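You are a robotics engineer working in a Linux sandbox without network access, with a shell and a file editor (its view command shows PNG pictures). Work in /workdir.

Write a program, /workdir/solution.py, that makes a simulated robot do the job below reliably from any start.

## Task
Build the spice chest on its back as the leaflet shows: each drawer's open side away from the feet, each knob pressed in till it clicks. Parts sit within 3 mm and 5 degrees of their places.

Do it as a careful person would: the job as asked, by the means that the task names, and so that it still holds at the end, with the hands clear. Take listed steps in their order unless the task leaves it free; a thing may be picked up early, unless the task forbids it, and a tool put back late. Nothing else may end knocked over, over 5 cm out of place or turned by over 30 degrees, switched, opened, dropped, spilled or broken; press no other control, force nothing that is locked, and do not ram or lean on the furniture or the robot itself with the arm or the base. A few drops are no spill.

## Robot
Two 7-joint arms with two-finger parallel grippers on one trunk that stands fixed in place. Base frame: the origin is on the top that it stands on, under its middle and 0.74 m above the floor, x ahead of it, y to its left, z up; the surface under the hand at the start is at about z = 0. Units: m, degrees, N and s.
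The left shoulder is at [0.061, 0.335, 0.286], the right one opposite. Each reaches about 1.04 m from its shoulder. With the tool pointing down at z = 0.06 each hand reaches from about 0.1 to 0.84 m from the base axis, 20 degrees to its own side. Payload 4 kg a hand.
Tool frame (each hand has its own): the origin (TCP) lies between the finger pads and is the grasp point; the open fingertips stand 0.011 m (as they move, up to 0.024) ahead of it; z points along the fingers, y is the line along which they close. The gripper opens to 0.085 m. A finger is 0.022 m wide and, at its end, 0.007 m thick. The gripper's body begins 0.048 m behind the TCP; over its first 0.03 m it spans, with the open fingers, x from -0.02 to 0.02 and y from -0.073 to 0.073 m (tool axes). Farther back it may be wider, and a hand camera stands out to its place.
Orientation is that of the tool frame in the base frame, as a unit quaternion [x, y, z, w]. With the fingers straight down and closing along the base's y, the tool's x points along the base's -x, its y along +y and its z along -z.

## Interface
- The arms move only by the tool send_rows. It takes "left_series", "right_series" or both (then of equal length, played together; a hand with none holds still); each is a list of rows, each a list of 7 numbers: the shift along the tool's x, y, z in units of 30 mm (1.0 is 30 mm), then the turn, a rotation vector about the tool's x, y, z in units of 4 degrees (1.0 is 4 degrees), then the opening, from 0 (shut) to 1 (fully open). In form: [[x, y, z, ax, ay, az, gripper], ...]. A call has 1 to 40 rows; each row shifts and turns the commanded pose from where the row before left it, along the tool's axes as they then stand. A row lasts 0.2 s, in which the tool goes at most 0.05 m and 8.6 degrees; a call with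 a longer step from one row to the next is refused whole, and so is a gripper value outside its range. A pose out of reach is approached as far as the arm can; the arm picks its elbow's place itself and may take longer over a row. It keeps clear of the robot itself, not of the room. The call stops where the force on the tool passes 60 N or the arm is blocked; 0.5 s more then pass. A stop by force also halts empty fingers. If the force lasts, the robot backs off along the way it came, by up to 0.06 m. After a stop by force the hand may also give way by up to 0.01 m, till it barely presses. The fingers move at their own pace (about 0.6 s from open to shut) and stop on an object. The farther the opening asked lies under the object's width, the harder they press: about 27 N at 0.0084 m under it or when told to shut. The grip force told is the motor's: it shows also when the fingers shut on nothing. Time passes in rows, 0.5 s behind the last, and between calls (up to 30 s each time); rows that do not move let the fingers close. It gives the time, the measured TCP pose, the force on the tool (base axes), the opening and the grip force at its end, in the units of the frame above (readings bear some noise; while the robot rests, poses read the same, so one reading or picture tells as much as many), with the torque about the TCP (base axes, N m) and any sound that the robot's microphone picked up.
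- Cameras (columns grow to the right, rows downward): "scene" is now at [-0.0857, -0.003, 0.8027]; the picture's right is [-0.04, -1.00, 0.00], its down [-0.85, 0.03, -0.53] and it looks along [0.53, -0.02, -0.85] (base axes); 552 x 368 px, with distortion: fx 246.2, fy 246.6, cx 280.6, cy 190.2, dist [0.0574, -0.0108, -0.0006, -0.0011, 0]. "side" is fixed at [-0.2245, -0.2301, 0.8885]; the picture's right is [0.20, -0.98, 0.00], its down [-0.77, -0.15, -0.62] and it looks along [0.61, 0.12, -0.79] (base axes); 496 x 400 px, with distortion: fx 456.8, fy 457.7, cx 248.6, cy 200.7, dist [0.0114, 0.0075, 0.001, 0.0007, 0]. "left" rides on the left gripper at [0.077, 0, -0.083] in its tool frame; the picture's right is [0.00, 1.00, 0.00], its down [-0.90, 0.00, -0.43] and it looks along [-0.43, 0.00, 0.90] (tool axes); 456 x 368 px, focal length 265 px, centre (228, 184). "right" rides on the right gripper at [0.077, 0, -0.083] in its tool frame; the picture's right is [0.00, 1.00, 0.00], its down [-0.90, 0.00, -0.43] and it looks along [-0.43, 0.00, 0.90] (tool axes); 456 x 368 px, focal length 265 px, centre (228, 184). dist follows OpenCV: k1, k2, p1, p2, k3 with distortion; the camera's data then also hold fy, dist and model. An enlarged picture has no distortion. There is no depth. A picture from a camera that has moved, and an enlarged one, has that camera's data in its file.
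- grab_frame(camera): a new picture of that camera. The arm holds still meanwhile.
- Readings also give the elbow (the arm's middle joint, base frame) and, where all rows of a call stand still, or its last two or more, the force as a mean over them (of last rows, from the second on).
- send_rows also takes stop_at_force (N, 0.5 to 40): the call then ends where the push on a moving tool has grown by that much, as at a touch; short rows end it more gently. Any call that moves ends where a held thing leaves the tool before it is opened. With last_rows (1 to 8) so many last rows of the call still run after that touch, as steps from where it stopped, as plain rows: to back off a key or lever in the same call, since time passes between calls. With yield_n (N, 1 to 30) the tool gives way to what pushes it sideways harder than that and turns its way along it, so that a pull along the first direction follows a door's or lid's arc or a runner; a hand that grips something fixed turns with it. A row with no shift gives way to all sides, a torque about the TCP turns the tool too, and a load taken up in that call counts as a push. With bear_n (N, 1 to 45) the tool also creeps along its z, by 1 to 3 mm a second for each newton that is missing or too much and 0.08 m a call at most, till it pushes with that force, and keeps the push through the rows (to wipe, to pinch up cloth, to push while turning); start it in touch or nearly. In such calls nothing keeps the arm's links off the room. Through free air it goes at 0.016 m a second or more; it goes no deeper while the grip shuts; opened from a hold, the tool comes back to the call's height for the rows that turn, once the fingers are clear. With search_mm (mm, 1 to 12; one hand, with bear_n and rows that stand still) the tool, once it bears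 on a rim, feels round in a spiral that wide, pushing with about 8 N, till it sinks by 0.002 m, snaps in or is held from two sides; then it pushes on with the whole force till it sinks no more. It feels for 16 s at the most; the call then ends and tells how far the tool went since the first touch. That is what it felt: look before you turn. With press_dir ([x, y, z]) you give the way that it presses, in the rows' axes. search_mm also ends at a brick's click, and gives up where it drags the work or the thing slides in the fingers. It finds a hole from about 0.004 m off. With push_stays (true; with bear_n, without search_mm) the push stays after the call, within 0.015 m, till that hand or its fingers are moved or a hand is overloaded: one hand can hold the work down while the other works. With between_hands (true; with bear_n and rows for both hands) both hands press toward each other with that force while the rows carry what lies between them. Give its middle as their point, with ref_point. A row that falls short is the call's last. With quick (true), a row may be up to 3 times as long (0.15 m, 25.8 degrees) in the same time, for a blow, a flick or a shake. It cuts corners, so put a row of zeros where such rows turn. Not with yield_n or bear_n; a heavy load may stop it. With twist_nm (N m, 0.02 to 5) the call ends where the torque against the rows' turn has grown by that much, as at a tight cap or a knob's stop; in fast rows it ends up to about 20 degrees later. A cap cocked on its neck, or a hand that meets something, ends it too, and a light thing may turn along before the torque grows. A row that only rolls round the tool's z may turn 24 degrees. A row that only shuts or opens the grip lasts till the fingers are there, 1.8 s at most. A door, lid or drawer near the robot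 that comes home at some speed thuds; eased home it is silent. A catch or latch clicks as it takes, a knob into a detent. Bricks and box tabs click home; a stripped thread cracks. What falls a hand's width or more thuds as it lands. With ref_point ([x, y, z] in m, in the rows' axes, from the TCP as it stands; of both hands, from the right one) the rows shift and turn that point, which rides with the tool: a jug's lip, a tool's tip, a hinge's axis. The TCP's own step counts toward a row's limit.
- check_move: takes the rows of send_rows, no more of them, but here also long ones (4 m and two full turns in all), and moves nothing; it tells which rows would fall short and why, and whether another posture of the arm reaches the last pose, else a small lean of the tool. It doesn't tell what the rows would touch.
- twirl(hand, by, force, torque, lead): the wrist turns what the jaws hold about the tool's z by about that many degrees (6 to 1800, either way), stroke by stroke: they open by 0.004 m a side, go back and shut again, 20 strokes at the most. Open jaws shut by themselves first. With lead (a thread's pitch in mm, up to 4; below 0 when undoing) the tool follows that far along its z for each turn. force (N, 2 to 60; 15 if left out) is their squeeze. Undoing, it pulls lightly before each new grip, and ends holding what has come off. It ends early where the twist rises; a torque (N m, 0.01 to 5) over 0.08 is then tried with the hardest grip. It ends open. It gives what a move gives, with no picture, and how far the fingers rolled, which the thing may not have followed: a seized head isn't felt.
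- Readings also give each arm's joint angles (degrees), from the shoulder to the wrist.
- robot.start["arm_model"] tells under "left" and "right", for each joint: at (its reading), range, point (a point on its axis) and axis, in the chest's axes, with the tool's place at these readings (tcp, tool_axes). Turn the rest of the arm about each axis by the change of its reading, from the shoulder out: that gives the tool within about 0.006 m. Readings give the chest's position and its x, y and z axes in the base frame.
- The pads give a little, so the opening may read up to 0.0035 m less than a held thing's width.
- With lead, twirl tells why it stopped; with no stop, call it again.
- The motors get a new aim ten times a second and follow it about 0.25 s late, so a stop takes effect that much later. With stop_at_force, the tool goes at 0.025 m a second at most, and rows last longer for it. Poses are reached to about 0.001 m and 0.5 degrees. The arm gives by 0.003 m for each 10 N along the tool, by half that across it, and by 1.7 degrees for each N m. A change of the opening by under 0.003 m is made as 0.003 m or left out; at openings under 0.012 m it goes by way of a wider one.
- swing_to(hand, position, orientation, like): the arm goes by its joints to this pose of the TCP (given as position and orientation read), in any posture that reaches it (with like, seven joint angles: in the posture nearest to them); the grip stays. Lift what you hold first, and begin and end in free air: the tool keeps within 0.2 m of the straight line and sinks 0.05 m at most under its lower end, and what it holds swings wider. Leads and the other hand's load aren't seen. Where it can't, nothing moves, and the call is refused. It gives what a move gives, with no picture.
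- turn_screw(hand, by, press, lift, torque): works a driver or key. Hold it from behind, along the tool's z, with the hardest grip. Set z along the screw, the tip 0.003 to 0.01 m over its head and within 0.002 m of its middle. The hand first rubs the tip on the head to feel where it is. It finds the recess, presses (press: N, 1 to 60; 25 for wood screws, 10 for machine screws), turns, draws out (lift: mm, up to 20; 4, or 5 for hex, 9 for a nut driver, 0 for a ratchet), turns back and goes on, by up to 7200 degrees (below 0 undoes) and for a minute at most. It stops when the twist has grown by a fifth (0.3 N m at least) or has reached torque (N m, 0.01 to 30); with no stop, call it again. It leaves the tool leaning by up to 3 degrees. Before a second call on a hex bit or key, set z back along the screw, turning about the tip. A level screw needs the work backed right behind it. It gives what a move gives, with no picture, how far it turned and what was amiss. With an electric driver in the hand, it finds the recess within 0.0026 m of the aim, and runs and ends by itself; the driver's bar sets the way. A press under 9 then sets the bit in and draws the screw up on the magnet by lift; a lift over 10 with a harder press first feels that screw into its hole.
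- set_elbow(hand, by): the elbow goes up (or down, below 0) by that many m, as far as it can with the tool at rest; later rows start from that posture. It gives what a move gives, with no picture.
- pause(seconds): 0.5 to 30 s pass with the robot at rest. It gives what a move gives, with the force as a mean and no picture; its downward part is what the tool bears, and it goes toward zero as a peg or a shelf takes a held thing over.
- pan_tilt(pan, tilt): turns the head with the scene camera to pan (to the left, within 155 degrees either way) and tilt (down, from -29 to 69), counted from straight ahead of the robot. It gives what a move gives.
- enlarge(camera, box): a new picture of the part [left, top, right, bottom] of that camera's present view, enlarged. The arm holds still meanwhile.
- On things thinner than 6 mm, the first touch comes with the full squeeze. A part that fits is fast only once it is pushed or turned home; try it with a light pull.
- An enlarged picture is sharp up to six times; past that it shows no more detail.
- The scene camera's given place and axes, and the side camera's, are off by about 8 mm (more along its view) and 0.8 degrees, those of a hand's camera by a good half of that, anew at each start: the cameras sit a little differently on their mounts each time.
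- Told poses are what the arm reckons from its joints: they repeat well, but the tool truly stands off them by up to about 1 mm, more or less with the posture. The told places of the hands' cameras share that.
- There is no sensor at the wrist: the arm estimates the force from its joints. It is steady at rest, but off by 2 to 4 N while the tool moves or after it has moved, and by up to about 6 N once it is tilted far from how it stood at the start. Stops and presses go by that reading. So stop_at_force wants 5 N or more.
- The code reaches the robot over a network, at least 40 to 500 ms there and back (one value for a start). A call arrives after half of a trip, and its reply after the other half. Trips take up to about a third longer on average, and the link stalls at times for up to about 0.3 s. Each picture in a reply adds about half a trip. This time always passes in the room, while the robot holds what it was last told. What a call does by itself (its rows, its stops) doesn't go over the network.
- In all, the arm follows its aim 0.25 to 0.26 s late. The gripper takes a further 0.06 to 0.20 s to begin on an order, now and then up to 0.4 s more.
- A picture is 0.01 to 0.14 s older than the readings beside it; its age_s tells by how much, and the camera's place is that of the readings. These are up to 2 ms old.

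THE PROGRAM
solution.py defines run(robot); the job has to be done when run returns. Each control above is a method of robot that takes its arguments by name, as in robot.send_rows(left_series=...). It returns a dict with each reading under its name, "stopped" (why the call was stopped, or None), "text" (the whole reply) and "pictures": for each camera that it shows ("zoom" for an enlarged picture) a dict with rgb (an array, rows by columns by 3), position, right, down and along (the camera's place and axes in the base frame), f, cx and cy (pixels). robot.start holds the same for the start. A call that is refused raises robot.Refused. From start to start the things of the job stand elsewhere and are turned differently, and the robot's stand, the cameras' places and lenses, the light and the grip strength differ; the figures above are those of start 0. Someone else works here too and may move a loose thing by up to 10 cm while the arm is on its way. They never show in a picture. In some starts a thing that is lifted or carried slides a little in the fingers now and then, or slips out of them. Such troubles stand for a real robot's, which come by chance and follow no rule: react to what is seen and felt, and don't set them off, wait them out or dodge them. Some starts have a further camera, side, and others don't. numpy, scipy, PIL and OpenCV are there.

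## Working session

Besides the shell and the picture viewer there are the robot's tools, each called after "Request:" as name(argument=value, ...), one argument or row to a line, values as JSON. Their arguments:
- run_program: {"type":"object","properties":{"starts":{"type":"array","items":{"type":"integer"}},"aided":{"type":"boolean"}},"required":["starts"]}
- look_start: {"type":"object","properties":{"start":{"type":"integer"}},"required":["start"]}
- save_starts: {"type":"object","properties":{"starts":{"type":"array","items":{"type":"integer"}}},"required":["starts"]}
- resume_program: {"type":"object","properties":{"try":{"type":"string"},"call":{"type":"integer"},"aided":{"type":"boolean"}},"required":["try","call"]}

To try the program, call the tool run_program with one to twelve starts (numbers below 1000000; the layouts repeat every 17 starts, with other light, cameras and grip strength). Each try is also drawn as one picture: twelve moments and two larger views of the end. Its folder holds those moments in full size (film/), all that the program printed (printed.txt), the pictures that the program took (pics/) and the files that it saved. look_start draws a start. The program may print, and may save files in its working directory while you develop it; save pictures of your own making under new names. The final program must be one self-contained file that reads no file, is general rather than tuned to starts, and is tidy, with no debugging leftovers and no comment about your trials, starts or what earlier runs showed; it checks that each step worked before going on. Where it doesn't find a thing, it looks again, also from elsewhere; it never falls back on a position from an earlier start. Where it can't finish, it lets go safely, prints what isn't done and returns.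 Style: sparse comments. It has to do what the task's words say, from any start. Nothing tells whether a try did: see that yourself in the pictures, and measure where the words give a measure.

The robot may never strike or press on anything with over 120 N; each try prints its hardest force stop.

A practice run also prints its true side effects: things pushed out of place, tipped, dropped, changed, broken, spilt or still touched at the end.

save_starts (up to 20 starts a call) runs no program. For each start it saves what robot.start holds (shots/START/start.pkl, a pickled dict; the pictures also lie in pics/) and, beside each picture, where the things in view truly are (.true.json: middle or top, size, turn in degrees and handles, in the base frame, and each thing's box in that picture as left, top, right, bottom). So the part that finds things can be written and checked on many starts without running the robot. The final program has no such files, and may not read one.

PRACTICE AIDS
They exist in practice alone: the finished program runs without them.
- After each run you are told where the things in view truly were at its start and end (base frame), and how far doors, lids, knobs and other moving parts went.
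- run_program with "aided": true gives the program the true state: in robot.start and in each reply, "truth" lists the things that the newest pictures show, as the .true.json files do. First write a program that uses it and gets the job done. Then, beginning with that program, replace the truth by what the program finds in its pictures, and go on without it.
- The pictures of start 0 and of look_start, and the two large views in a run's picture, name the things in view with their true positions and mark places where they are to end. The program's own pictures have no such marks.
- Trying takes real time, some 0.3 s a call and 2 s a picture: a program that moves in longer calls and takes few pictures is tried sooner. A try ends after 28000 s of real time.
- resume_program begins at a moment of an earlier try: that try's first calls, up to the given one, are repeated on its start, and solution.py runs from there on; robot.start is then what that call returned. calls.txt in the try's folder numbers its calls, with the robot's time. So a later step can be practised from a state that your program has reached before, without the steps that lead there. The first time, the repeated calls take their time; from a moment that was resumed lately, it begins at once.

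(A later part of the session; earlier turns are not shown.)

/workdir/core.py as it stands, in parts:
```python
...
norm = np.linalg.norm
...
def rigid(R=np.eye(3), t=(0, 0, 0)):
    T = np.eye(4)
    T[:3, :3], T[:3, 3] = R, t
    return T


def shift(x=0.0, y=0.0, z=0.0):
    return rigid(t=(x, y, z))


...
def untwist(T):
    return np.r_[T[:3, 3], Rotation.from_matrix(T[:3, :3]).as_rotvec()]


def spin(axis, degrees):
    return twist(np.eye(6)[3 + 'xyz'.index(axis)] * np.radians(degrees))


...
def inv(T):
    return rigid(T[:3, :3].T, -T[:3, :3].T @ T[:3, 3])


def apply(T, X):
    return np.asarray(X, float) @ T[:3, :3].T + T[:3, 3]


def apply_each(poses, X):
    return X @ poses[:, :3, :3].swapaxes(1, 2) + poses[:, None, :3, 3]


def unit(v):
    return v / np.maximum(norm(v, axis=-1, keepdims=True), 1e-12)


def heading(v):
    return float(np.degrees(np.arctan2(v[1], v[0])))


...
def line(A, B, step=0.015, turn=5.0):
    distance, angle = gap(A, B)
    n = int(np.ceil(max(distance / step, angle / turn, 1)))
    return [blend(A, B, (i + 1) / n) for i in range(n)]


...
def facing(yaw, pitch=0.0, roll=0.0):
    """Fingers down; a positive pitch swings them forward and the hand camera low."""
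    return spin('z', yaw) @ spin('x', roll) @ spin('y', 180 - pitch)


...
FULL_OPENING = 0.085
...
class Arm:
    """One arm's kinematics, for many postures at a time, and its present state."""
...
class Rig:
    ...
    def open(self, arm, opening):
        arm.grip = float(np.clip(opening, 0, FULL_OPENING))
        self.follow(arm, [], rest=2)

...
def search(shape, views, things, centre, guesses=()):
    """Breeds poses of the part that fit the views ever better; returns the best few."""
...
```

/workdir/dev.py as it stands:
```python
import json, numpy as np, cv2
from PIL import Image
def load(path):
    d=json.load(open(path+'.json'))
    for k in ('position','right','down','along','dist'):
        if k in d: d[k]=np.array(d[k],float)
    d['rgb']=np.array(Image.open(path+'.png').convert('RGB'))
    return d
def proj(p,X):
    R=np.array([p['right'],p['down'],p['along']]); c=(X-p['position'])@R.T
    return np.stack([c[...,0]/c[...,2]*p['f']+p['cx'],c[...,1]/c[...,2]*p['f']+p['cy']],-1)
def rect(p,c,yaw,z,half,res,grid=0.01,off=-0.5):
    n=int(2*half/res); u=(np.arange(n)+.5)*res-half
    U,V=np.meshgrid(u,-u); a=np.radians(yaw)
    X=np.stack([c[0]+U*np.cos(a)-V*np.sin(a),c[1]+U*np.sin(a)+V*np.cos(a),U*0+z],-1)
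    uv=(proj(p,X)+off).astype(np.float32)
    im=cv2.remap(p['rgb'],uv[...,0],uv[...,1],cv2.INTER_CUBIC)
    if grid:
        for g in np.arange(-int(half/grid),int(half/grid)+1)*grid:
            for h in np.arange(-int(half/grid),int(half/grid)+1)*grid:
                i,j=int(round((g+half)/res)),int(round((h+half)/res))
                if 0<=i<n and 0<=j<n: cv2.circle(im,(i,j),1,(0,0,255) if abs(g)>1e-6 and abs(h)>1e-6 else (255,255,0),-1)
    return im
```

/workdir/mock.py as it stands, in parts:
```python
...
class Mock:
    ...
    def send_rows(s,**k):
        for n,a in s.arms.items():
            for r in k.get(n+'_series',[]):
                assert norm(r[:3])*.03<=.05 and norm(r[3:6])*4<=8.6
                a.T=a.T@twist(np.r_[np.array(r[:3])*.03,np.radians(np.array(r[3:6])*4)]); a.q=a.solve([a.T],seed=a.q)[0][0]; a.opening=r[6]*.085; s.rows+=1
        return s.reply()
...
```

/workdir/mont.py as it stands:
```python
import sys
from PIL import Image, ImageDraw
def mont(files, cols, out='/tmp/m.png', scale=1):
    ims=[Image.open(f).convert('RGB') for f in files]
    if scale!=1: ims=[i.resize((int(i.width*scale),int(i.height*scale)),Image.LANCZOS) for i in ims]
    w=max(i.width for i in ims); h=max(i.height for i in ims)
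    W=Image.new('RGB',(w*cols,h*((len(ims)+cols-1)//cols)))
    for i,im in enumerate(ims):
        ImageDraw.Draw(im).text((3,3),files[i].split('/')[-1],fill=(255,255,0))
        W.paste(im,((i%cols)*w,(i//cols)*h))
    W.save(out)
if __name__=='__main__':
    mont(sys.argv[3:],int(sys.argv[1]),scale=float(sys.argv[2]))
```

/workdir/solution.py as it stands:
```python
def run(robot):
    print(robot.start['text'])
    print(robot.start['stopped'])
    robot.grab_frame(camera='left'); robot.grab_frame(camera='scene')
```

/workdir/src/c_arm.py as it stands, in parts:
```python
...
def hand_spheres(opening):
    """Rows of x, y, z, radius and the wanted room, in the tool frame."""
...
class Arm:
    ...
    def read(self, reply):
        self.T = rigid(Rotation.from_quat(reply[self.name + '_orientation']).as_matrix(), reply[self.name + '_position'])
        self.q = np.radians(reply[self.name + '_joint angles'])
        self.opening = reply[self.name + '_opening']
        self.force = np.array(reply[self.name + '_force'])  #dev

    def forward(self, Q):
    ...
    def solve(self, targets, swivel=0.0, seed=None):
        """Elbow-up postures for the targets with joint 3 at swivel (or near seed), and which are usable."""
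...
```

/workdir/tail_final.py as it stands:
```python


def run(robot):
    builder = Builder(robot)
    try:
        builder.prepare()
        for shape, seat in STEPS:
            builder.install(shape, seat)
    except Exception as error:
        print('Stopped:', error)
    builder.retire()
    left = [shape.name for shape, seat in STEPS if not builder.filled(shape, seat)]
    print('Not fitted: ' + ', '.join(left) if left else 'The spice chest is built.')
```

```bash
cd /workdir && cat src/c_arm.py; grep -n "class Thing" -A48 src/b_shapes.py; cat probe_lib.py | head -60
```

```text
# ---------------------------------------------------------------- the arms

FULL_OPENING = 0.085
HOVER = 0.06
CAMERA = rigid(np.array([[0, 1, 0], [-0.9018, 0, -0.4322], [-0.4322, 0, 0.9018]]).T, (0.077, 0, -0.083))
MAST = np.array([(-0.012 - 0.09 * z, 0, z, 0.057) for z in np.arange(0.03, 0.9, 0.05)])
BODY_SPHERES = [(0, -0.015, -0.07, 0.024), (0, 0.015, -0.07, 0.024), (0, 0, -0.115, 0.043), (0, 0, -0.16, 0.042),
                (0, 0, -0.2, 0.042), (0, 0, -0.25, 0.046), (0, 0, -0.305, 0.052), (-0.042, 0, -0.1, 0.024),
                (0.082, 0, -0.098, 0.022), (0.055, 0, -0.112, 0.012), (0.06, -0.028, -0.152, 0.026),
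                (0.06, 0.028, -0.152, 0.026)]


def fingertip(opening):
    """How far the fingertips stand ahead of the TCP."""
    return np.sqrt(0.0571 ** 2 - (opening / 2 - 0.0055) ** 2) - 0.0328


def hand_spheres(opening):
    """Rows of x, y, z, radius and the wanted room, in the tool frame."""
    tip, y = fingertip(opening), opening / 2
    finger = [(x, y + 0.0035, tip - back, 0.0035, 0.002) for x in (-0.008, 0.008) for back in (0.003, 0.013, 0.025)]
    finger += [(0, y + 0.0035, tip - 0.003, 0.0035, 0.002), (0, y + 0.0065, tip - 0.014, 0.007, 0.002),
               (0, y + 0.0065, tip - 0.028, 0.008, 0.002), (0, y + 0.008, tip - 0.049, 0.016, 0.003),
               (0, y + 0.02, tip - 0.057, 0.014, 0.003), (0, y / 2 + 0.036, -0.056, 0.016, 0.004),
               (0, 0.056, -0.076, 0.017, 0.004)]
    finger = np.array(finger)
    return np.vstack([finger, finger * (1, -1, 1, 1, 1), np.c_[BODY_SPHERES, np.full(len(BODY_SPHERES), 0.008)]])


def finger_boxes(opening):
    tip, y = fingertip(opening), opening / 2
    parts = [((-0.0115, y, tip - 0.038), (0.0115, y + 0.014, tip + 0.001)),
             ((-0.02, y - 0.002, -0.055), (0.02, y + 0.032, tip - 0.037)),
             ((-0.02, min(y, 0.02), -0.062), (0.02, 0.075, tip - 0.055)), ((-0.02, 0, -0.08), (0.022, 0.04, -0.046))]
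    return [Box.between(np.multiply(a, (1, s, 1)), np.multiply(b, (1, s, 1))) for a, b in parts for s in (-1, 1)]


class Arm:
    """One arm's kinematics, for many postures at a time, and its present state."""

    def __init__(self, name, start):
        self.name, self.side = name, 1 if name == 'left' else -1
        model = start['arm_model'][name]
        chest = rigid(np.array(start['chest axes']).T, start['chest position'])
        self.zero = np.radians(model['at'])
        self.limits = np.radians(np.array(model['range']) + (6, -6))
        self.limits[[3, 5, 6]] = np.radians([(14, 142), (14, 114), (-163, 163)])
        self.pivots = apply(chest, model['point'])
        self.axes = unit(np.array(model['axis']) @ chest[:3, :3].T)
        self.rest = chest @ rigid(Rotation.from_matrix(np.array(model['tool_axes']).T).as_matrix(), model['tcp'])
        self.twists = np.zeros((7, 4, 4))
        for X, axis, pivot in zip(self.twists, self.axes, self.pivots):
            X[:3, :3], X[:3, 3] = np.cross(np.eye(3), axis), np.cross(pivot, axis)
        self.base = self.pivots[0] * (1, 1, 0)
        self.column = np.array([(*self.base[:2], z, 0.051) for z in np.arange(0.02, 0.33, 0.03)])
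        self.read(start)
        self.aim, self.origin, self.grip = self.T, self.q, FULL_OPENING
        self.held, self.hold = None, None
        self.caution = 1.0
        self.parking = self.solve([shift(0.12, 0.67 * self.side, 0.37) @ facing(-100 * self.side)])[0][0]

    def read(self, reply):
        self.T = rigid(Rotation.from_quat(reply[self.name + '_orientation']).as_matrix(), reply[self.name + '_position'])
        self.q = np.radians(reply[self.name + '_joint angles'])
        self.opening = reply[self.name + '_opening']
        self.force = np.array(reply[self.name + '_force'])  #dev

    def forward(self, Q):
        G = np.tile(np.eye(4), (len(Q), 1, 1))
        pivots, axes = [], []
        for X, axis, pivot, angle in zip(self.twists, self.axes, self.pivots, (Q - self.zero).T[:, :, None, None]):
            pivots.append(G[:, :3, :3] @ pivot + G[:, :3, 3])
            axes.append(G[:, :3, :3] @ axis)
            G = G @ (np.eye(4) + np.sin(angle) * X + (1 - np.cos(angle)) * (X @ X))
        return G @ self.rest, np.stack(pivots, 1), np.stack(axes, 1)

    def solve(self, targets, swivel=0.0, seed=None):
        """Elbow-up postures for the targets with joint 3 at swivel (or near seed), and which are usable."""
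        targets = np.array(targets)
        wrist = targets[:, :3, 3] - 0.31 * targets[:, :3, 2] - self.base
        Q = np.tile([0, 0.4, 0, 1.6, 0, 1.2, 0] if seed is None else seed, (len(targets), 1))
        if seed is None:
            Q[:, 2] = swivel
            Q[:, 0] = np.arctan2(wrist[:, 1], wrist[:, 0]) * self.axes[0, 2] + 0.6 * Q[:, 2]
            T, _, axes = self.forward(Q)
            x, want = T[:, :3, 0], targets[:, :3, 0]
            Q[:, 6] = np.arctan2((np.cross(x, want) * axes[:, 6]).sum(1), (x * want).sum(1))
        for _ in range(22):
            T, pivots, axes = self.forward(Q)
            turn = Rotation.from_matrix(targets[:, :3, :3] @ T[:, :3, :3].transpose(0, 2, 1)).as_rotvec()
            error = np.c_[targets[:, :3, 3] - T[:, :3, 3], 0.3 * turn]
            if abs(error).max() < 1e-4:
                break
            J = np.concatenate([np.cross(axes, T[:, None, :3, 3] - pivots), 0.3 * axes], 2)
            J[:, 2] *= seed is not None
            step = (J @ np.linalg.solve(J.transpose(0, 2, 1) @ J + 1e-4 * np.eye(6), error[..., None]))[..., 0]
            Q += step / np.maximum(abs(step).max(1, keepdims=True) / 0.4, 1)
        reached = abs(error).max(1) < 5e-4
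        if seed is not None:
            return Q, reached
        Q = (Q + np.pi) % (2 * np.pi) - np.pi
        return Q, reached & ((Q > self.limits[:, 0]) & (Q < self.limits[:, 1])).all(1)

    def allows(self, Q, *ends):
        """For each posture, whether the shoulder, elbow and wrist are bent within their range or that of the ends."""
        low, high = np.min([self.limits[:, 0], *ends], axis=0), np.max([self.limits[:, 1], *ends], axis=0)
        return ((Q > low - 0.01) & (Q < high + 0.01))[:, 1::2].all(1)

    def links(self, pivots):
        """Spheres along the upper arm and the forearm."""
        share = np.linspace(0.15, 1, 7)[:, None]
        spans = [pivots[:, a, None] * (1 - share) + pivots[:, b, None] * share for a, b in ((1, 3), (3, 5))]
        return np.concatenate(spans, 1), np.r_[np.full(7, 0.058), np.linspace(0.052, 0.044, 7)]

    def spheres(self, q, with_hand=True):
        T, pivots, _ = self.forward(q[None])
        centres, radii = self.links(pivots)
        parts = [self.column, np.c_[centres[0], radii + 0.008]]
        if with_hand:
            hand = hand_spheres(self.opening)
            parts.append(np.c_[apply(T[0], hand[:, :3]), hand[:, 3] + (0.002 if self.held else 0.008)])
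        return np.vstack(parts)

    def load(self):
        """Points on what the hand holds, in the tool frame."""
        return np.zeros((0, 3)) if self.held is None else apply(self.hold, self.held.shape.skin())

    def lowest(self, Q):
        """How low the hand and its load get in these postures."""
        spheres = np.vstack([hand_spheres(self.opening)[:, :4], np.pad(self.load(), ((0, 0), (0, 1)))])
        rows = self.forward(Q)[0][:, 2]
        return (rows[:, :3] @ spheres[:, :3].T + rows[:, 3:] - spheres[:, 3]).min()

    def room(self, Q, opening, boxes, others, load=None, margin=0.0):
        """For each posture, the least distance to anything beyond the room wanted; below 0 is too close."""
        T, pivots, _ = self.forward(Q)
        hand = hand_spheres(opening)
        fingers = len(hand) - len(BODY_SPHERES)
        if load is not None:
            hand = np.vstack([hand, np.c_[load, np.tile((0, 0.012), (len(load), 1))]])
        links, radii = self.links(pivots)
        on_hand = np.einsum('nij,mj->nmi', T[:, :3, :3], hand[:, :3]) + T[:, None, :3, 3]
        X = np.concatenate([on_hand, links], 1)
        size = np.r_[hand[:, 3] + hand[:, 4] * self.caution, radii + 0.02]
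        least = (X[..., 2] - size)[:, fingers:].min(1)
        low, high = X.min((0, 1)) - 0.12, X.max((0, 1)) + 0.12
        for box in boxes:
            corners = box.corners()
            if (corners.min(0) < high).all() and (corners.max(0) > low).all():
                least = np.minimum(least, (box.distance(X) - size - margin * (np.arange(len(size)) < len(hand))).min(1))
        for spheres, count in ((np.vstack([others, MAST]), len(size)), (self.column, len(hand))):
            squares = (X[:, :count] ** 2).sum(2)[..., None] + (spheres[:, :3] ** 2).sum(1)
            d = np.sqrt(np.maximum(squares - 2 * X[:, :count] @ spheres[:, :3].T, 0))
            least = np.minimum(least, (d - spheres[:, 3] - size[:count, None]).min((1, 2)))
        d = norm(on_hand[:, :, None] - links[:, None, :5], axis=3) - radii[:5] - size[:len(hand), None]
        return np.minimum(least, d.min((1, 2)))

201:class Thing:
202-    def __init__(self, shape, T):
203-        self.shape, self.T = shape, T
204-        self.seat = None
205-        self.known = shape not in DRAWERS + (SINGLE_SHELF,)
206-        self.relaid = False
207-        self.failures = []
208-
209-    @property
210-    def middle(self):
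211-        return (self.T @ self.shape.bounds.T)[:3, 3]
212-
213-    @property
214-    def fallen(self):
215-        """Whether it is otherwise than upright or, for a knob, on its side on the top."""
216-        if self.shape is KNOB:
217-            return abs(self.T[2, 3] - 0.0104) > 0.002 or abs(self.T[2, 2] - 0.21) > 0.15
218-        return self.T[2, 2] < 0.998 or self.T[2, 3] > 0.01
219-
220-    def boxes(self):
221-        return [box.moved(self.T) for box in self.shape.boxes]
222-
223-    def failed(self, T):
224-        """How often a hand has failed at about this pose in the thing's frame."""
225-        return sum(max(np.divide(gap(T, other), (0.02, 20))) < 1 for other in self.failures)
import numpy as np, json
from scipy.spatial.transform import Rotation as Rot
from PIL import Image

def pose(r, h):
    return np.array(r[h+'_position']), Rot.from_quat(r[h+'_orientation'])

def rows_to(p0, R0, p1, R1, g, step=0.04, ang=8):
    rv = (R0.inv()*R1).as_rotvec()
    n = int(max(1, np.ceil(np.linalg.norm(p1-p0)/step), np.ceil(np.degrees(np.linalg.norm(rv))/ang)))
    out = []
    for i in range(n):
        R = R0*Rot.from_rotvec(rv*i/n)
        out.append(list(R.inv().apply((p1-p0)/n)/0.03)+list(np.degrees(rv)/n/4)+[g])
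    return [[float(x) for x in r] for r in out]

def down(yaw, pitch=0):
    return Rot.from_euler('z', yaw, degrees=True)*Rot.from_euler('y', -pitch, degrees=True)*Rot.from_quat([0,1,0,0])
CAM = np.array([0.077, 0, -0.083]); ALONG = np.array([-0.4311, 0, 0.9023])
class P:
    def __init__(s, robot):
        s.robot = robot; s.r = robot.start
    def go(s, h, p, R, g=1, **k):
        p0, R0 = pose(s.r, h)
        s.r = s.robot.send_rows(**{h+'_series': rows_to(p0, R0, np.array(p, float), R, g)+[[0,0,0,0,0,0,g]]*2}, **k)
        print(h, s.r[h+'_position'], s.r[h+'_joint angles'], s.r['stopped'])
    def look(s, h, target, dist, yaw, pitch, g=1):
        R = down(yaw, pitch)
        p = np.array(target) - R.apply(ALONG)*dist - R.apply(CAM)
        s.go(h, p, R, g)
    def snap(s, h, name, box=None):
        res = s.robot.grab_frame(camera=h) if box is None else s.robot.enlarge(camera=h, box=box)
        pic = res['pictures'][h if box is None else 'zoom']
        Image.fromarray(pic['rgb']).save(name+'.png')
        d = {k: np.asarray(v).tolist() for k, v in pic.items() if k != 'rgb'}
        d.update({k: v for k, v in res.items() if k.startswith(('left', 'right', 'truth'))})
        json.dump(d, open(name+'.json', 'w'))
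        return res
```

```bash
cd /workdir && cat build.sh final.py; ./build.sh tail_dev.py; cp solution.py dev.py; cat > t_tmp.py <<'E'
import pickle, numpy as np, glob
import importlib.util
from dev import *
st = pickle.load(open(sorted(glob.glob('shots/*/start.pkl'))[0],'rb'))
arm = Arm('left', st)
print(arm.base)
T = rigid(Rotation.from_quat([-0.568, 0.653, -0.333, -0.375]).as_matrix(), [0.148, 0.368, 0.0354])
print(T)
for dz in (0, 0.004, 0.028):
    h = hand_spheres(0.0413); X = apply(T@shift(z=dz), h[:, :3])
    d = norm((X - arm.base)[:, :2], axis=1) - h[:, 3]
    i = np.argsort(d)[:5]
    print(dz, [(h[k,:4].round(3).tolist(), X[k].round(3).tolist(), round(d[k],4)) for k in i])
E
python3 t_tmp.py
```

```text
#!/bin/bash
cd /workdir; cat src/[a-i]_*.py > core.py; cat core.py "$@" > solution.py
import ast,glob,re,sys
src=''.join(open(f).read() for f in sorted(glob.glob('/workdir/src/[a-i]_*.py')))+open('/workdir/tail_final.py').read()
lines=src.split('\n'); drop=set()
for n in ast.walk(ast.parse(src)):
    if isinstance(n,ast.Expr) and isinstance(n.value,ast.Call) and ast.unparse(n.value.func)=='self.log': drop|=set(range(n.lineno-1,n.end_lineno))
out='\n'.join(l for i,l in enumerate(lines) if i not in drop and not l.endswith('#dev'))
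out=re.sub(r'\n\n+(# ---)',r'\n\n\n\1',out); out=re.sub(r'\n{4,}','\n\n\n',out)
tree=ast.parse(out); open('/workdir/solution.py','w').write(out)
names=[n.id for n in ast.walk(tree) if isinstance(n,ast.Name) and isinstance(n.ctx,ast.Load)]+[n.attr for n in ast.walk(tree) if isinstance(n,ast.Attribute) and isinstance(n.ctx,ast.Load)]
for n in ast.walk(tree):
    if isinstance(n,(ast.FunctionDef,ast.ClassDef)) and n.name not in names and n.name not in('run','__init__'): print('unused def',n.name)
    if isinstance(n,ast.Attribute) and isinstance(n.ctx,ast.Store) and n.attr not in names: print('unused attr',n.attr)
    if isinstance(n,ast.FunctionDef):
        st={m.id for m in ast.walk(n) if isinstance(m,ast.Name) and isinstance(m.ctx,ast.Store)}|{a.arg for a in n.args.args}
        ld={m.id for m in ast.walk(n) if isinstance(m,ast.Name) and isinstance(m.ctx,ast.Load)}
        if st-ld-{'_','self'}: print('unused in',n.name,st-ld-{'_','self'})
for n in tree.body:
    if isinstance(n,ast.Assign):
        for m in ast.walk(n.targets[0]):
            if isinstance(m,ast.Name) and m.id not in names: print('unused const',m.id)
print(len(out.split('\n')),'lines; longest',max(map(len,out.split('\n'))))
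[0.06 0.33 0.  ]
[[-0.07 -0.99 -0.11  0.15]
 [-0.49  0.13 -0.86  0.37]
 [ 0.87 -0.01 -0.5   0.04]
 [ 0.    0.    0.    1.  ]]
0 [([0.008, 0.024, 0.019, 0.004], [0.121, 0.351, 0.033], np.float64(0.0611)), ([0.0, 0.027, 0.008, 0.007], [0.12, 0.365, 0.031], np.float64(0.0623)), ([0.0, 0.024, 0.019, 0.004], [0.122, 0.355, 0.026], np.float64(0.063)), ([-0.008, 0.024, 0.019, 0.004], [0.123, 0.359, 0.019], np.float64(0.0651)), ([0.008, 0.024, 0.009, 0.004], [0.122, 0.359, 0.038], np.float64(0.0653))]
0.004 [([0.008, 0.024, 0.019, 0.004], [0.121, 0.347, 0.031], np.float64(0.0596)), ([0.0, 0.027, 0.008, 0.007], [0.12, 0.361, 0.029], np.float64(0.0602)), ([0.0, 0.024, 0.019, 0.004], [0.121, 0.351, 0.024], np.float64(0.0614)), ([-0.008, 0.024, 0.019, 0.004], [0.122, 0.355, 0.017], np.float64(0.0633)), ([0.008, 0.024, 0.009, 0.004], [0.122, 0.356, 0.036], np.float64(0.0635))]
0.028 [([0.0, 0.027, 0.008, 0.007], [0.117, 0.34, 0.017], np.float64(0.0508)), ([0.008, 0.024, 0.019, 0.004], [0.118, 0.327, 0.019], np.float64(0.0546)), ([0.0, 0.027, -0.006, 0.008], [0.119, 0.352, 0.024], np.float64(0.0546)), ([0.0, 0.041, -0.035, 0.014], [0.108, 0.379, 0.038], np.float64(0.055)), ([0.0, 0.024, 0.019, 0.004], [0.119, 0.331, 0.012], np.float64(0.0551))]
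```

```bash
cd /workdir && ls runs/045_start500004 runs/045_start500004/film runs/045_start500004/pics; python3 mont.py 2 1.4 runs/045_start500004/pics/*left.png runs/045_start500004/pics/*scene.png
```

```text
runs/045_start500004:
calls.txt
film
film.png
pics
printed.txt
solution.py

runs/045_start500004/film:
00_1663s.png
01_1663s.png
02_1663s.png
03_1667s.png
04_1667s.png
05_1667s.png
06_1667s.png
07_1667s.png
08_1667s.png
09_1667s.png
10_1667s.png
11_1667s.png

runs/045_start500004/pics:
848_left.json
848_left.png
849_scene.json
849_scene.png
```

View /tmp/m.png

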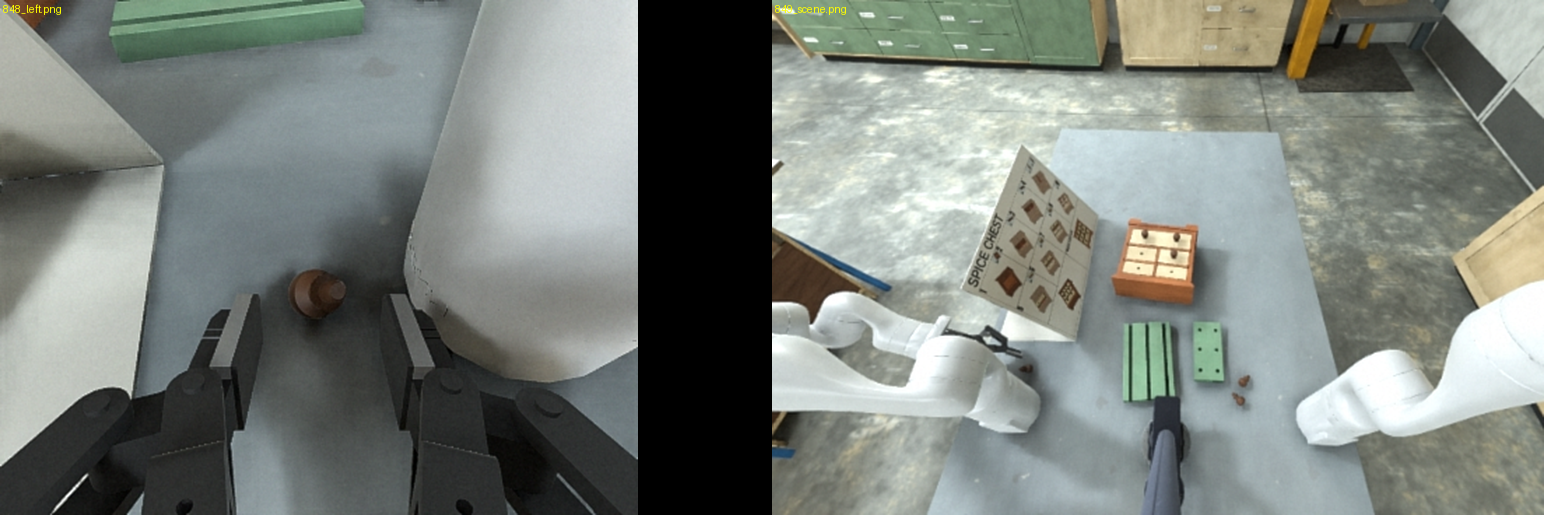

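```bash
cd /workdir && cat > tail_probe.py <<'E'


import pickle, re
def run(robot):
    st = dict(robot.start)
    arm = Arm('left', st)
    rng = np.random.default_rng(1)
    def rows_of(T0, poses, g):
        rows = []
        for T in poses:
            step = untwist(inv(T0) @ T); T0 = T
            rows.append(np.r_[step[:3] / 0.03, np.degrees(step[3:]) / 4, g / FULL_OPENING].tolist())
        return rows
    r = robot.send_rows(left_series=rows_of(arm.T, line(arm.T, arm.T @ shift(z=-0.08), 0.02), 0.041)); arm.read(r)
    out = []
    for opening in (0.041, 0.0, 0.085):
        if opening == 0.085:
            r = robot.send_rows(left_series=rows_of(arm.T, line(arm.T, arm.T @ shift(z=-0.06), 0.02), 0.0)); arm.read(r)
        r = robot.send_rows(left_series=rows_of(arm.T, [arm.T] * 5, opening)); arm.read(r)
        n = 0
        while n < 70:
            a = rng.uniform(-80, 100); way = apply(spin('z', a), (1, 0, 0))
            R = facing(rng.uniform(0, 360), rng.uniform(-55, 55), rng.uniform(-20, 20))
            z = rng.uniform(0.02, 0.06)
            poses = [shift(*(arm.base + way * d + (0, 0, z))) @ R for d in np.arange(0.19, 0.04, -0.005)]
            Q, ok = arm.solve(poses)
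            h = hand_spheres(opening); X = apply_each(np.array(poses), h[:, :3])
            d = (norm((X - arm.base)[..., :2], axis=2) - h[:, 3]).min(1)
            m = d > 0.04
            if not ok[m].all() or d[0] < 0.09 or abs(Q[0] - arm.q).max() > 2.2: continue
            poses = [T for T, k in zip(poses, m) if k]
            via = arm.forward(np.linspace(arm.q, Q[0], 7)[1:] + np.sin(np.linspace(0, np.pi, 7)[1:])[:, None] * (0, -0.1, 0, -0.4, 0, 0.4, 0))[0]
            rows = rows_of(arm.T, list(via) + poses, opening)
            try: t = robot.check_move(left_series=rows)['text']
            except robot.Refused as e: t = 'refused ' + str(e)
            out.append((opening, poses, len(via), t, Q[m])); n += 1
            if len(out) < 6: print(t[:600])
    pickle.dump(out, open('guard.pkl', 'wb'))
E
./build.sh tail_probe.py
```

```text
(no output)
```

Request:
resume_program(
  try="043_start500004",
  call=783,
)

```text
start 500004: the program ran to its end; ended at 1798 s after 215 calls; force stops 0; side effects: none; picture: runs/046_start500004/film.png
truly, at the start (base frame, m): spice chest carcass middle [0.444, 0.035, 0.047], turned 84.0 degrees; single groove shelf middle [0.176, 0.049, 0.046], turned 5.0 degrees; double groove shelf middle [0.172, 0.091, 0.046], turned 5.0 degrees; wide divider middle [0.135, 0.003, 0.046], turned 5.0 degrees; narrow divider middle [0.225, 0.012, 0.046], turned 5.0 degrees; long drawer box middle [0.807, 0.195, 0.04], turned -110.0 degrees; deep drawer box middle [0.681, -0.026, 0.04], turned 61.0 degrees; deep drawer box middle [0.819, -0.051, 0.04], turned 167.0 degrees; shallow drawer box middle [0.641, 0.07, 0.04], turned -178.0 degrees; shallow drawer box middle [0.655, -0.161, 0.04], turned -10.0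 degrees; turned walnut knob middle [0.327, -0.124, 0.008], turned -148.0 degrees; turned walnut knob middle [0.136, -0.179, 0.008], turned -98.0 degrees; turned walnut knob middle [0.404, -0.197, 0.008], turned -27.0 degrees; turned walnut knob middle [0.286, -0.066, 0.008], turned -134.0 degrees; turned walnut knob middle [0.222, 0.157, 0.008], turned -122.0 degrees; turned walnut knob middle [0.096, -0.159, 0.008], turned -6.0 degrees
truly, at the end (base frame, m): spice chest carcass middle [0.443, 0.036, 0.047], turned 84.0 degrees; single groove shelf middle [0.457, 0.034, 0.046], turned 84.0 degrees; double groove shelf middle [0.405, 0.04, 0.046], turned 84.0 degrees; wide divider middle [0.431, 0.037, 0.046], turned -6.0 degrees; narrow divider middle [0.383, 0.042, 0.046], turned -6.0 degrees; long drawer box middle [0.486, 0.031, 0.046], turned 84.0 degrees; deep drawer box middle [0.426, -0.006, 0.046], turned 84.0 degrees; deep drawer box middle [0.435, 0.08, 0.046], turned 84.0 degrees; shallow drawer box middle [0.379, -0.001, 0.046], turned 84.0 degrees; shallow drawer box middle [0.388, 0.085, 0.046], turned 84.0 degrees; turned walnut knob middle [0.482, -0.012, 0.093], turned -96.0 degrees; turned walnut knob middle [0.136, -0.179, 0.008], turned -98.0 degrees; turned walnut knob middle [0.426, -0.006, 0.093], turned -6.0 degrees; turned walnut knob middle [0.491, 0.075, 0.093], turned -5.0 degrees; turned walnut knob middle [0.144, 0.335, 0.016], turned 104.0 degrees; turned walnut knob middle [0.096, -0.159, 0.008], turned -6.0 degrees
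left hand would fall short: row 30 (row 30: the arm would meet the robot's body; short by 0.007 m and 0.0 degrees; no clear posture reaches the last pose from here; it does with the tool turned by [-5.0, 10.0, 10.0] degrees about the base axes)
left hand would fall short: row 33 (row 33: the arm would meet the robot's body; short by 0.006 m and 0.0 degrees; no clear posture reaches the last pose from here)
left hand would fall short: row 28, 29, 30 (row 28: the arm would meet the robot's body; short by 0.007 m and 0.0 degrees; no clear posture reaches the last pose from here)
left hand would fall short: row 28, 29 (row 28: the arm would meet the robot's body; short by 0.007 m and 0.0 degrees; no clear posture reaches the last pose from here)
left hand would fall short: row 27, 28, 29, 30 (row 27: the arm would meet the robot's body; short by 0.006 m and 0.0 degrees; no clear posture reaches the last pose from here)
```

```bash
cd /workdir && cat > t_guard.py <<'E'
import pickle, re, glob
from dev import *
st = pickle.load(open(sorted(glob.glob('shots/*/start.pkl'))[0],'rb'))
arm = Arm('left', st)
out = pickle.load(open('runs/046_start500004/guard.pkl','rb'))
rows=[]
for opening, poses, nv, t, Q in out:
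    m = re.search(r"\(row (\d+): the arm would meet the robot's body; short by ([\d.]+)", t)
    h = hand_spheres(opening)
    if not m: 
        X = apply(poses[-1], h[:, :3]); d = norm((X - arm.base)[:, :2], axis=1) - h[:, 3]
        print(opening, 'no', round(d.min(),4), d.argmin(), t[:110]); continue
    k = int(m[1]) - 1 - nv
    if k < 1: print('early', t[:100]); continue
    T = poses[k]; way = unit(poses[0][:3,3]-poses[1][:3,3]); T = shift(*way*float(m[2])) @ T
    X = apply(T, h[:, :3]); d = norm((X - arm.base)[:, :2], axis=1) - h[:, 3]
    i = d.argmin()
    rows.append((opening, i if i >= 26 else i % 13, d[i], X[i, 2], heading(X[i]-arm.base), float(m[2])))
rows=np.array(rows)
for o in (0, .041, .085):
  for i in np.unique(rows[:,1]):
    r = rows[(rows[:,0]==o)&(rows[:,1]==i)]
    if len(r): print(o, int(i), hand_spheres(o)[int(i)].round(3), len(r), (r[:,2]*1000).round().tolist())
E
python3 t_guard.py
```

```text
0.041 no 0.0449 13 every row is in reach
0.041 no 0.0446 13 every row is in reach
0.041 no 0.042 13 every row is in reach
0.041 no 0.0444 16 every row is in reach
0.041 no 0.0446 13 every row is in reach
0.0 no 0.0411 3 every row is in reach
0.0 no 0.0447 3 every row is in reach
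0.0 no 0.0405 3 every row is in reach
0.0 no 0.0431 13 every row is in reach
0.0 no 0.0433 13 every row is in reach
0.0 no 0.0418 0 every row is in reach
0.0 no 0.0442 3 every row is in reach
0.085 no 0.0491 16 every row is in reach
0.085 no 0.0415 13 every row is in reach
0 0 [-0.01  0.    0.02  0.    0.  ] 13 [59.0, 60.0, 59.0, 59.0, 48.0, 59.0, 56.0, 61.0, 59.0, 48.0, 54.0, 57.0, 50.0]
0 3 [0.01 0.   0.02 0.   0.  ] 23 [60.0, 59.0, 48.0, 58.0, 57.0, 45.0, 57.0, 57.0, 60.0, 52.0, 50.0, 54.0, 60.0, 56.0, 59.0, 61.0, 51.0, 49.0, 60.0, 60.0, 47.0, 59.0, 60.0]
0 7 [0.   0.01 0.01 0.01 0.  ] 12 [61.0, 57.0, 58.0, 65.0, 57.0, 60.0, 59.0, 60.0, 55.0, 52.0, 60.0, 56.0]
0 10 [ 0.    0.02 -0.03  0.01  0.  ] 2 [62.0, 61.0]
0 11 [ 0.    0.04 -0.06  0.02  0.  ] 1 [62.0]
0 12 [ 0.    0.06 -0.08  0.02  0.  ] 8 [57.0, 62.0, 59.0, 59.0, 59.0, 53.0, 60.0, 62.0]
0 34 [ 0.08  0.   -0.1   0.02  0.01] 4 [55.0, 51.0, 60.0, 61.0]
0.041 0 [-0.01  0.02  0.02  0.    0.  ] 26 [49.0, 57.0, 62.0, 53.0, 55.0, 60.0, 53.0, 60.0, 55.0, 59.0, 61.0, 60.0, 60.0, 60.0, 59.0, 60.0, 59.0, 51.0, 60.0, 60.0, 58.0, 56.0, 52.0, 56.0, 61.0, 59.0]
0.041 3 [0.01 0.02 0.02 0.   0.  ] 22 [57.0, 58.0, 59.0, 56.0, 50.0, 59.0, 50.0, 61.0, 61.0, 47.0, 60.0, 60.0, 57.0, 60.0, 53.0, 58.0, 61.0, 59.0, 60.0, 58.0, 57.0, 58.0]
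0.041 7 [0.   0.03 0.01 0.01 0.  ] 6 [59.0, 61.0, 60.0, 61.0, 61.0, 62.0]
0.041 10 [ 0.    0.04 -0.04  0.01  0.  ] 8 [59.0, 64.0, 61.0, 61.0, 58.0, 61.0, 65.0, 63.0]
0.041 11 [ 0.    0.05 -0.06  0.02  0.  ] 1 [61.0]
0.041 34 [ 0.08  0.   -0.1   0.02  0.01] 2 [47.0, 54.0]
0.085 0 [-0.01  0.05  0.01  0.    0.  ] 22 [59.0, 60.0, 61.0, 60.0, 60.0, 58.0, 60.0, 58.0, 60.0, 61.0, 61.0, 58.0, 61.0, 60.0, 60.0, 58.0, 62.0, 60.0, 58.0, 54.0, 58.0, 59.0]
0.085 3 [0.01 0.05 0.01 0.   0.  ] 31 [60.0, 57.0, 58.0, 58.0, 59.0, 59.0, 58.0, 62.0, 59.0, 58.0, 60.0, 57.0, 57.0, 59.0, 60.0, 58.0, 60.0, 60.0, 60.0, 61.0, 60.0, 52.0, 58.0, 51.0, 58.0, 60.0, 59.0, 59.0, 43.0, 58.0, 48.0]
0.085 7 [ 0.    0.05 -0.    0.01  0.  ] 7 [61.0, 61.0, 61.0, 59.0, 61.0, 61.0, 58.0]
0.085 10 [ 0.    0.06 -0.05  0.01  0.  ] 6 [59.0, 60.0, 59.0, 57.0, 60.0, 59.0]
0.085 34 [ 0.08  0.   -0.1   0.02  0.01] 2 [59.0, 53.0]
```

```bash
cd /workdir && cat > t_guard.py <<'E'
import pickle, re, glob
from dev import *
import matplotlib; matplotlib.use('Agg')
import matplotlib.pyplot as plt
st = pickle.load(open(sorted(glob.glob('shots/*/start.pkl'))[0],'rb'))
arm = Arm('left', st)
out = pickle.load(open('runs/046_start500004/guard.pkl','rb'))
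rows=[]
for opening, poses, nv, t, Q in out:
    m = re.search(r"\(row (\d+): the arm would meet the robot's body; short by ([\d.]+)", t)
    h = hand_spheres(opening)
    if not m: T = poses[-1]
    else:
        k = int(m[1]) - 1 - nv
        T = poses[k]; way = unit(poses[0][:3,3]-poses[1][:3,3]); T = shift(*way*float(m[2])) @ T
    X = apply(T, h[:, :3]); d = norm((X - arm.base)[:, :2], axis=1) - h[:, 3]
    i = d.argmin()
    rows.append((opening, i if i >= 26 else i % 13, d[i], X[i, 2], heading(X[i]-arm.base), bool(m)))
rows=np.array(rows)
f,a=plt.subplots(1,2,figsize=(12,5))
a[0].scatter(rows[:,2],rows[:,3],c=rows[:,5]); a[1].scatter(rows[:,2],rows[:,4],c=rows[:,3])
f.savefig('/tmp/m.png')
E
python3 t_guard.py
```

```text
Traceback (most recent call last):
  File "/workdir/t_guard.py", line 3, in <module>
    import matplotlib; matplotlib.use('Agg')
    ^^^^^^^^^^^^^^^^^
ModuleNotFoundError: No module named 'matplotlib'
```

View /tmp/m.png

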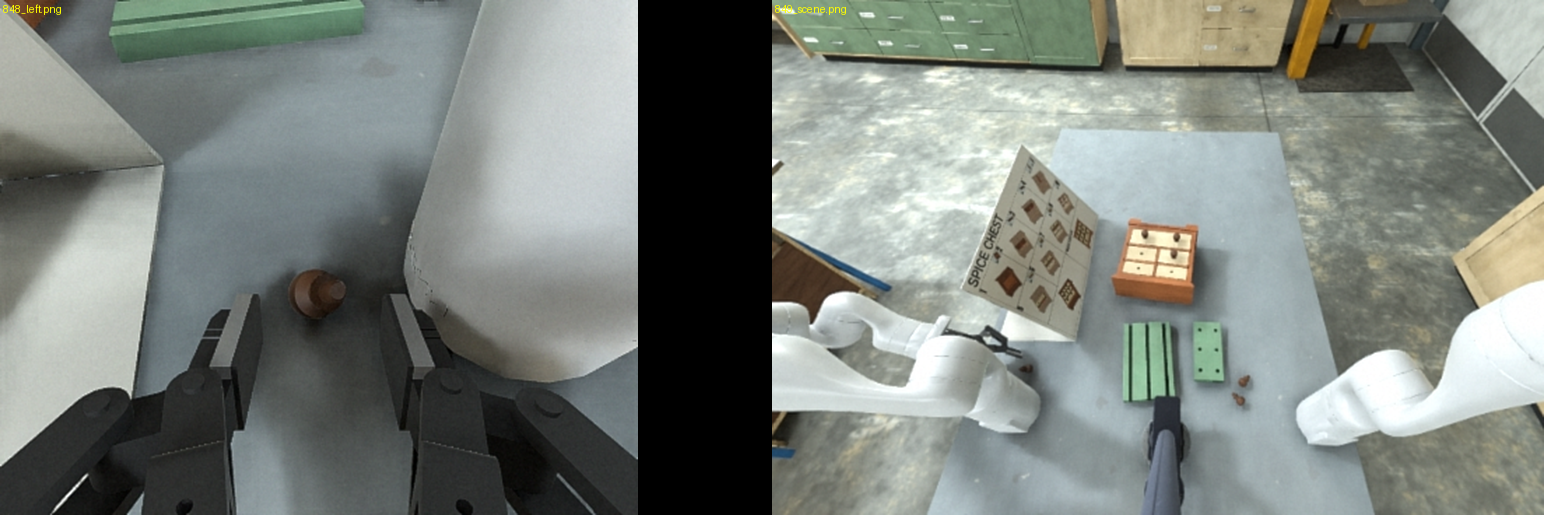

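```bash
cd /workdir && sed -i '/matplotlib/d; /^f,a=/d; /^a\[0\]/d; /^f.savefig/d' t_guard.py && cat >> t_guard.py <<'E'
for lo in np.arange(-0.02, 0.1, 0.006):
    r = rows[(rows[:,3]>=lo)&(rows[:,3]<lo+0.006)]
    if len(r): print(round(lo*1000), sorted((r[:,2]*1000).round().astype(int).tolist()))
E
python3 t_guard.py; sed -n 1,200p src/b_shapes.py | grep -n "class Knob" -A40; grep -n "^def lying" -A6 src/*.py; grep -n "def skin" -A10 src/*.py
```

```text
-2 [49]
4 [43, 45, 49]
10 [41, 41, 41, 42, 42, 43, 43, 45, 48, 48, 50, 50, 51, 52, 58, 59]
16 [44, 44, 45, 45, 45, 47, 47, 48, 50, 51, 52, 53, 55, 56]
22 [48, 49, 50, 51, 52, 53, 53, 54, 54, 55, 55, 56, 57]
28 [52, 56, 56, 57, 57, 57, 57, 57, 57, 58, 58, 58, 58, 58, 59, 59, 59, 60, 60, 61, 61]
34 [57, 58, 58, 58, 58, 59, 59, 59, 59, 60, 60, 60, 60, 60, 60, 60, 61, 65]
40 [56, 56, 57, 58, 58, 58, 58, 58, 59, 59, 59, 59, 59, 60, 60, 60, 60, 60, 60, 60, 60, 60, 61, 61, 62, 62]
46 [57, 58, 59, 59, 59, 59, 59, 60, 60, 60, 60, 60, 60, 60, 61, 61, 61, 61, 61, 61, 61]
52 [57, 59, 59, 59, 59, 59, 59, 59, 59, 60, 60, 60, 60, 60, 60, 60, 60, 61, 61, 61, 62, 62, 63, 64]
58 [57, 58, 58, 58, 59, 60, 60, 60, 61, 61, 61, 61, 61, 62, 65]
64 [57, 58, 58, 58, 58, 59, 60, 61, 61, 61]
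70 [54, 57, 60, 60, 61]
76 [59, 59, 60, 61]
82 [59, 61, 62]
88 [53, 57]
94 [59, 59, 60]
src/b_shapes.py:192:def lying(x, y, yaw, level=0.0):
src/b_shapes.py-193-    """A knob on its side, its peg pointing along yaw."""
src/b_shapes.py-194-    return flat(x, y, yaw, level + 0.0104) @ spin('y', -78)
src/b_shapes.py-195-
src/b_shapes.py-196-
src/b_shapes.py-197-def about_middle(T):
src/b_shapes.py-198-    return shift(z=DEPTH / 2) @ T @ shift(z=-DEPTH / 2)
src/b_shapes.py:54:    def skin(self, step=0.025):
src/b_shapes.py-55-        axes = [np.linspace(-h, h, int(2 * h / step) + 2) for h in self.half]
src/b_shapes.py-56-        grid = np.array(list(itertools.product(*axes)))
src/b_shapes.py-57-        return apply(self.bounds.T, grid[(abs(grid) > self.half - 1e-9).any(1)])
src/b_shapes.py-58-
src/b_shapes.py-59-
src/b_shapes.py-60-class Turned(Shape):
src/b_shapes.py-61-    """The knob: origin in the middle of the head, z from the peg to the head."""
src/b_shapes.py-62-    PROFILE = np.array([(-25, 0), (-25, 2.7), (-23.45, 3.9), (-16, 3.9), (-16, 6.95), (-14.5, 6.95), (-12, 4.95),
src/b_shapes.py-63-                        (-8, 4.95), (-5, 9.4), (-3, 9.95), (3, 9.95), (5.5, 8.45), (7, 3.85), (7, 0)]) / 1000
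src/b_shapes.py-64-
```

```bash
cd /workdir && ls -d runs/*start{0,17,34,51,68}/states.pkl 2>/dev/null; cat t_state.py; cat t_feas3.py; cat ed.py; sed -n 60,80p src/b_shapes.py; grep -n "EASEL" src/b_shapes.py
```

```text
runs/016_start0/states.pkl
runs/020_start0/states.pkl
runs/028_start34/states.pkl
runs/029_start34/states.pkl
runs/035_start51/states.pkl
runs/041_start68/states.pkl
from vv import *
from mock import Mock
np.set_printoptions(suppress=True,precision=2,linewidth=200)
def world(folder,step):
    start=int(folder.split('start')[1]); m=Mock(start%17); s=Builder(m)
    st=pickle.loads(pickle.load(open(f'runs/{folder}/states.pkl','rb'))[step])
    for nm,dd in st['things']:
        t=Thing(SH[nm],dd['T']); t.__dict__.update(dd); s.things.append(t)
    s.easel,s.chest=s.things[:2]; s.ground=st['ground']; s.log=lambda *a:None
    for arm in s.arms:
        a=m.arms[arm.name]; a.q=arm.parking.copy(); a.T=a.forward(a.q[None])[0][0]
    s.call('pause'); s.unknown=[]
    for arm in s.arms: arm.aim=arm.T
    return m,s
SEATS=STEPS
if __name__=='__main__':
    m,s=world(sys.argv[1],int(sys.argv[2])); shape,seat=SEATS[int(sys.argv[2])]
    print([(t.shape.name[:6],t.middle*1000) for t in s.things if t.seat is None])
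    th=min(s.loose(shape),key=lambda t:norm(t.middle-s.chest.middle)); goals=alike(shape,s.chest.T@seat)
    s.busy=s.arms[0]
    way=s.plan(th,goals); arm,g,q=way[:3]; print(arm.name,g.cost,np.degrees(q),th.middle)
    s.travel(arm,q,g.opening); T=th.T@g.T; s.move(arm,T); s.open(arm,g.width); arm.held,arm.hold=th,g.hold; s.move(arm,raised(T,lift_of(th)))
    print(np.degrees(arm.q),arm.T[:3,3],arm.T[:3,2])
    room=lambda Q,margin=0.0: s.room(arm,Q,arm.opening,load=arm.load(),parked=False,margin=margin)
    print([(len(Q),h[-1].round(2)) for Q,h in s.exits(arm,arm.q,room)], room(arm.q[None]))
    L=s.landings(arm,th,g.hold,g.width,goals); print([(round(c,2),np.degrees(q).round()) for c,_,q in L[:4]])
    for c,_,q in L[:4]:
        t0=time.time(); print(s.route(arm,q,arm.opening)[0] is not None,time.time()-t0)
from t_state import *
import os
def solve(s):
    out=[]; n=0
    while s.loose(KNOB):
        ks=sorted(s.loose(KNOB),key=lambda k:norm(k.middle-s.chest.middle)); way=None
        for k in ks:
            way=s.plan(k,alike(KNOB,s.chest.T@SEATS[11][1]))
            if way: break
        if not way:
            for k in ks:
                arm,q,T,step=s.plan_shove(k)
                if arm: break
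            n+=1
            if not arm or n>4: out.append(f'FAIL{(k.middle[:2]*1000).round()}'); break
            out.append(f'SHOVE{(k.middle[:2]*1000).round()}{(step[:2]*1000).round()}c{arm.caution}z{T[:3,2]}'); k.T=shift(*step)@k.T; continue
        out.append(f"{way.grip.cost:.1f}/{way.arm.caution}"+'S'*(way.stopover is not None)); s.things.remove(k)
    return out
if __name__=='__main__':
  for folder in sys.argv[1:]:
    try: m,s=world(folder,9)
    except Exception as e: print(folder,'skip',e); continue
    t0=time.time(); print(folder,*solve(s),round(time.time()-t0),flush=True)
def sub(path, old, new, count=1):
    path='/workdir/src/'+path if '/' not in path else path
    s=open(path).read(); assert old in s, (path, old[:70]); open(path,'w').write(s.replace(old,new,count))

def between(path,a,b,new):
    p='/workdir/src/'+path; s=open(p).read(); i=s.index(a); j=s.index(b,i) if b else len(s); open(p,'w').write(s[:i]+new+s[j:])
class Turned(Shape):
    """The knob: origin in the middle of the head, z from the peg to the head."""
    PROFILE = np.array([(-25, 0), (-25, 2.7), (-23.45, 3.9), (-16, 3.9), (-16, 6.95), (-14.5, 6.95), (-12, 4.95),
                        (-8, 4.95), (-5, 9.4), (-3, 9.95), (3, 9.95), (5.5, 8.45), (7, 3.85), (7, 0)]) / 1000

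    def __init__(self, widest=0.01):
        self.name, self.colour, self.holes, self.widest = 'knob', 'brown', (), widest
        self.boxes = [Box.between((-0.009, -0.009, -0.006), (0.009, 0.009, 0.007)),
                      Box.between((-0.005, -0.005, -0.025), (0.005, 0.005, -0.006))]
        self.bounds = Box.between((-0.01, -0.01, -0.025), (0.01, 0.01, 0.007))
        self.half = self.bounds.half

    def inside(self, X):
        height, radius = self.PROFILE.T
        return np.hypot(X[..., 0], X[..., 1]) < np.interp(X[..., 2], height + 1e-7 * np.arange(len(height)), radius)

    def edges(self, eye):
        points, tangents = [], []
        for (z0, r0), (z1, r1) in chain(*self.PROFILE):
            if r1 > 0:
                angle = np.linspace(0, 2 * np.pi, int(r1 * 9000), endpoint=False)
170:CARCASS, EASEL, KNOB, PINCHED_KNOB = carcass(), easel(), Turned(), Turned(widest=0.009)
171:EASEL_BERTH = Box.between((0.1, -0.232, -0.03), (0.322, 0.232, 0.014)).moved(LEAN)
```

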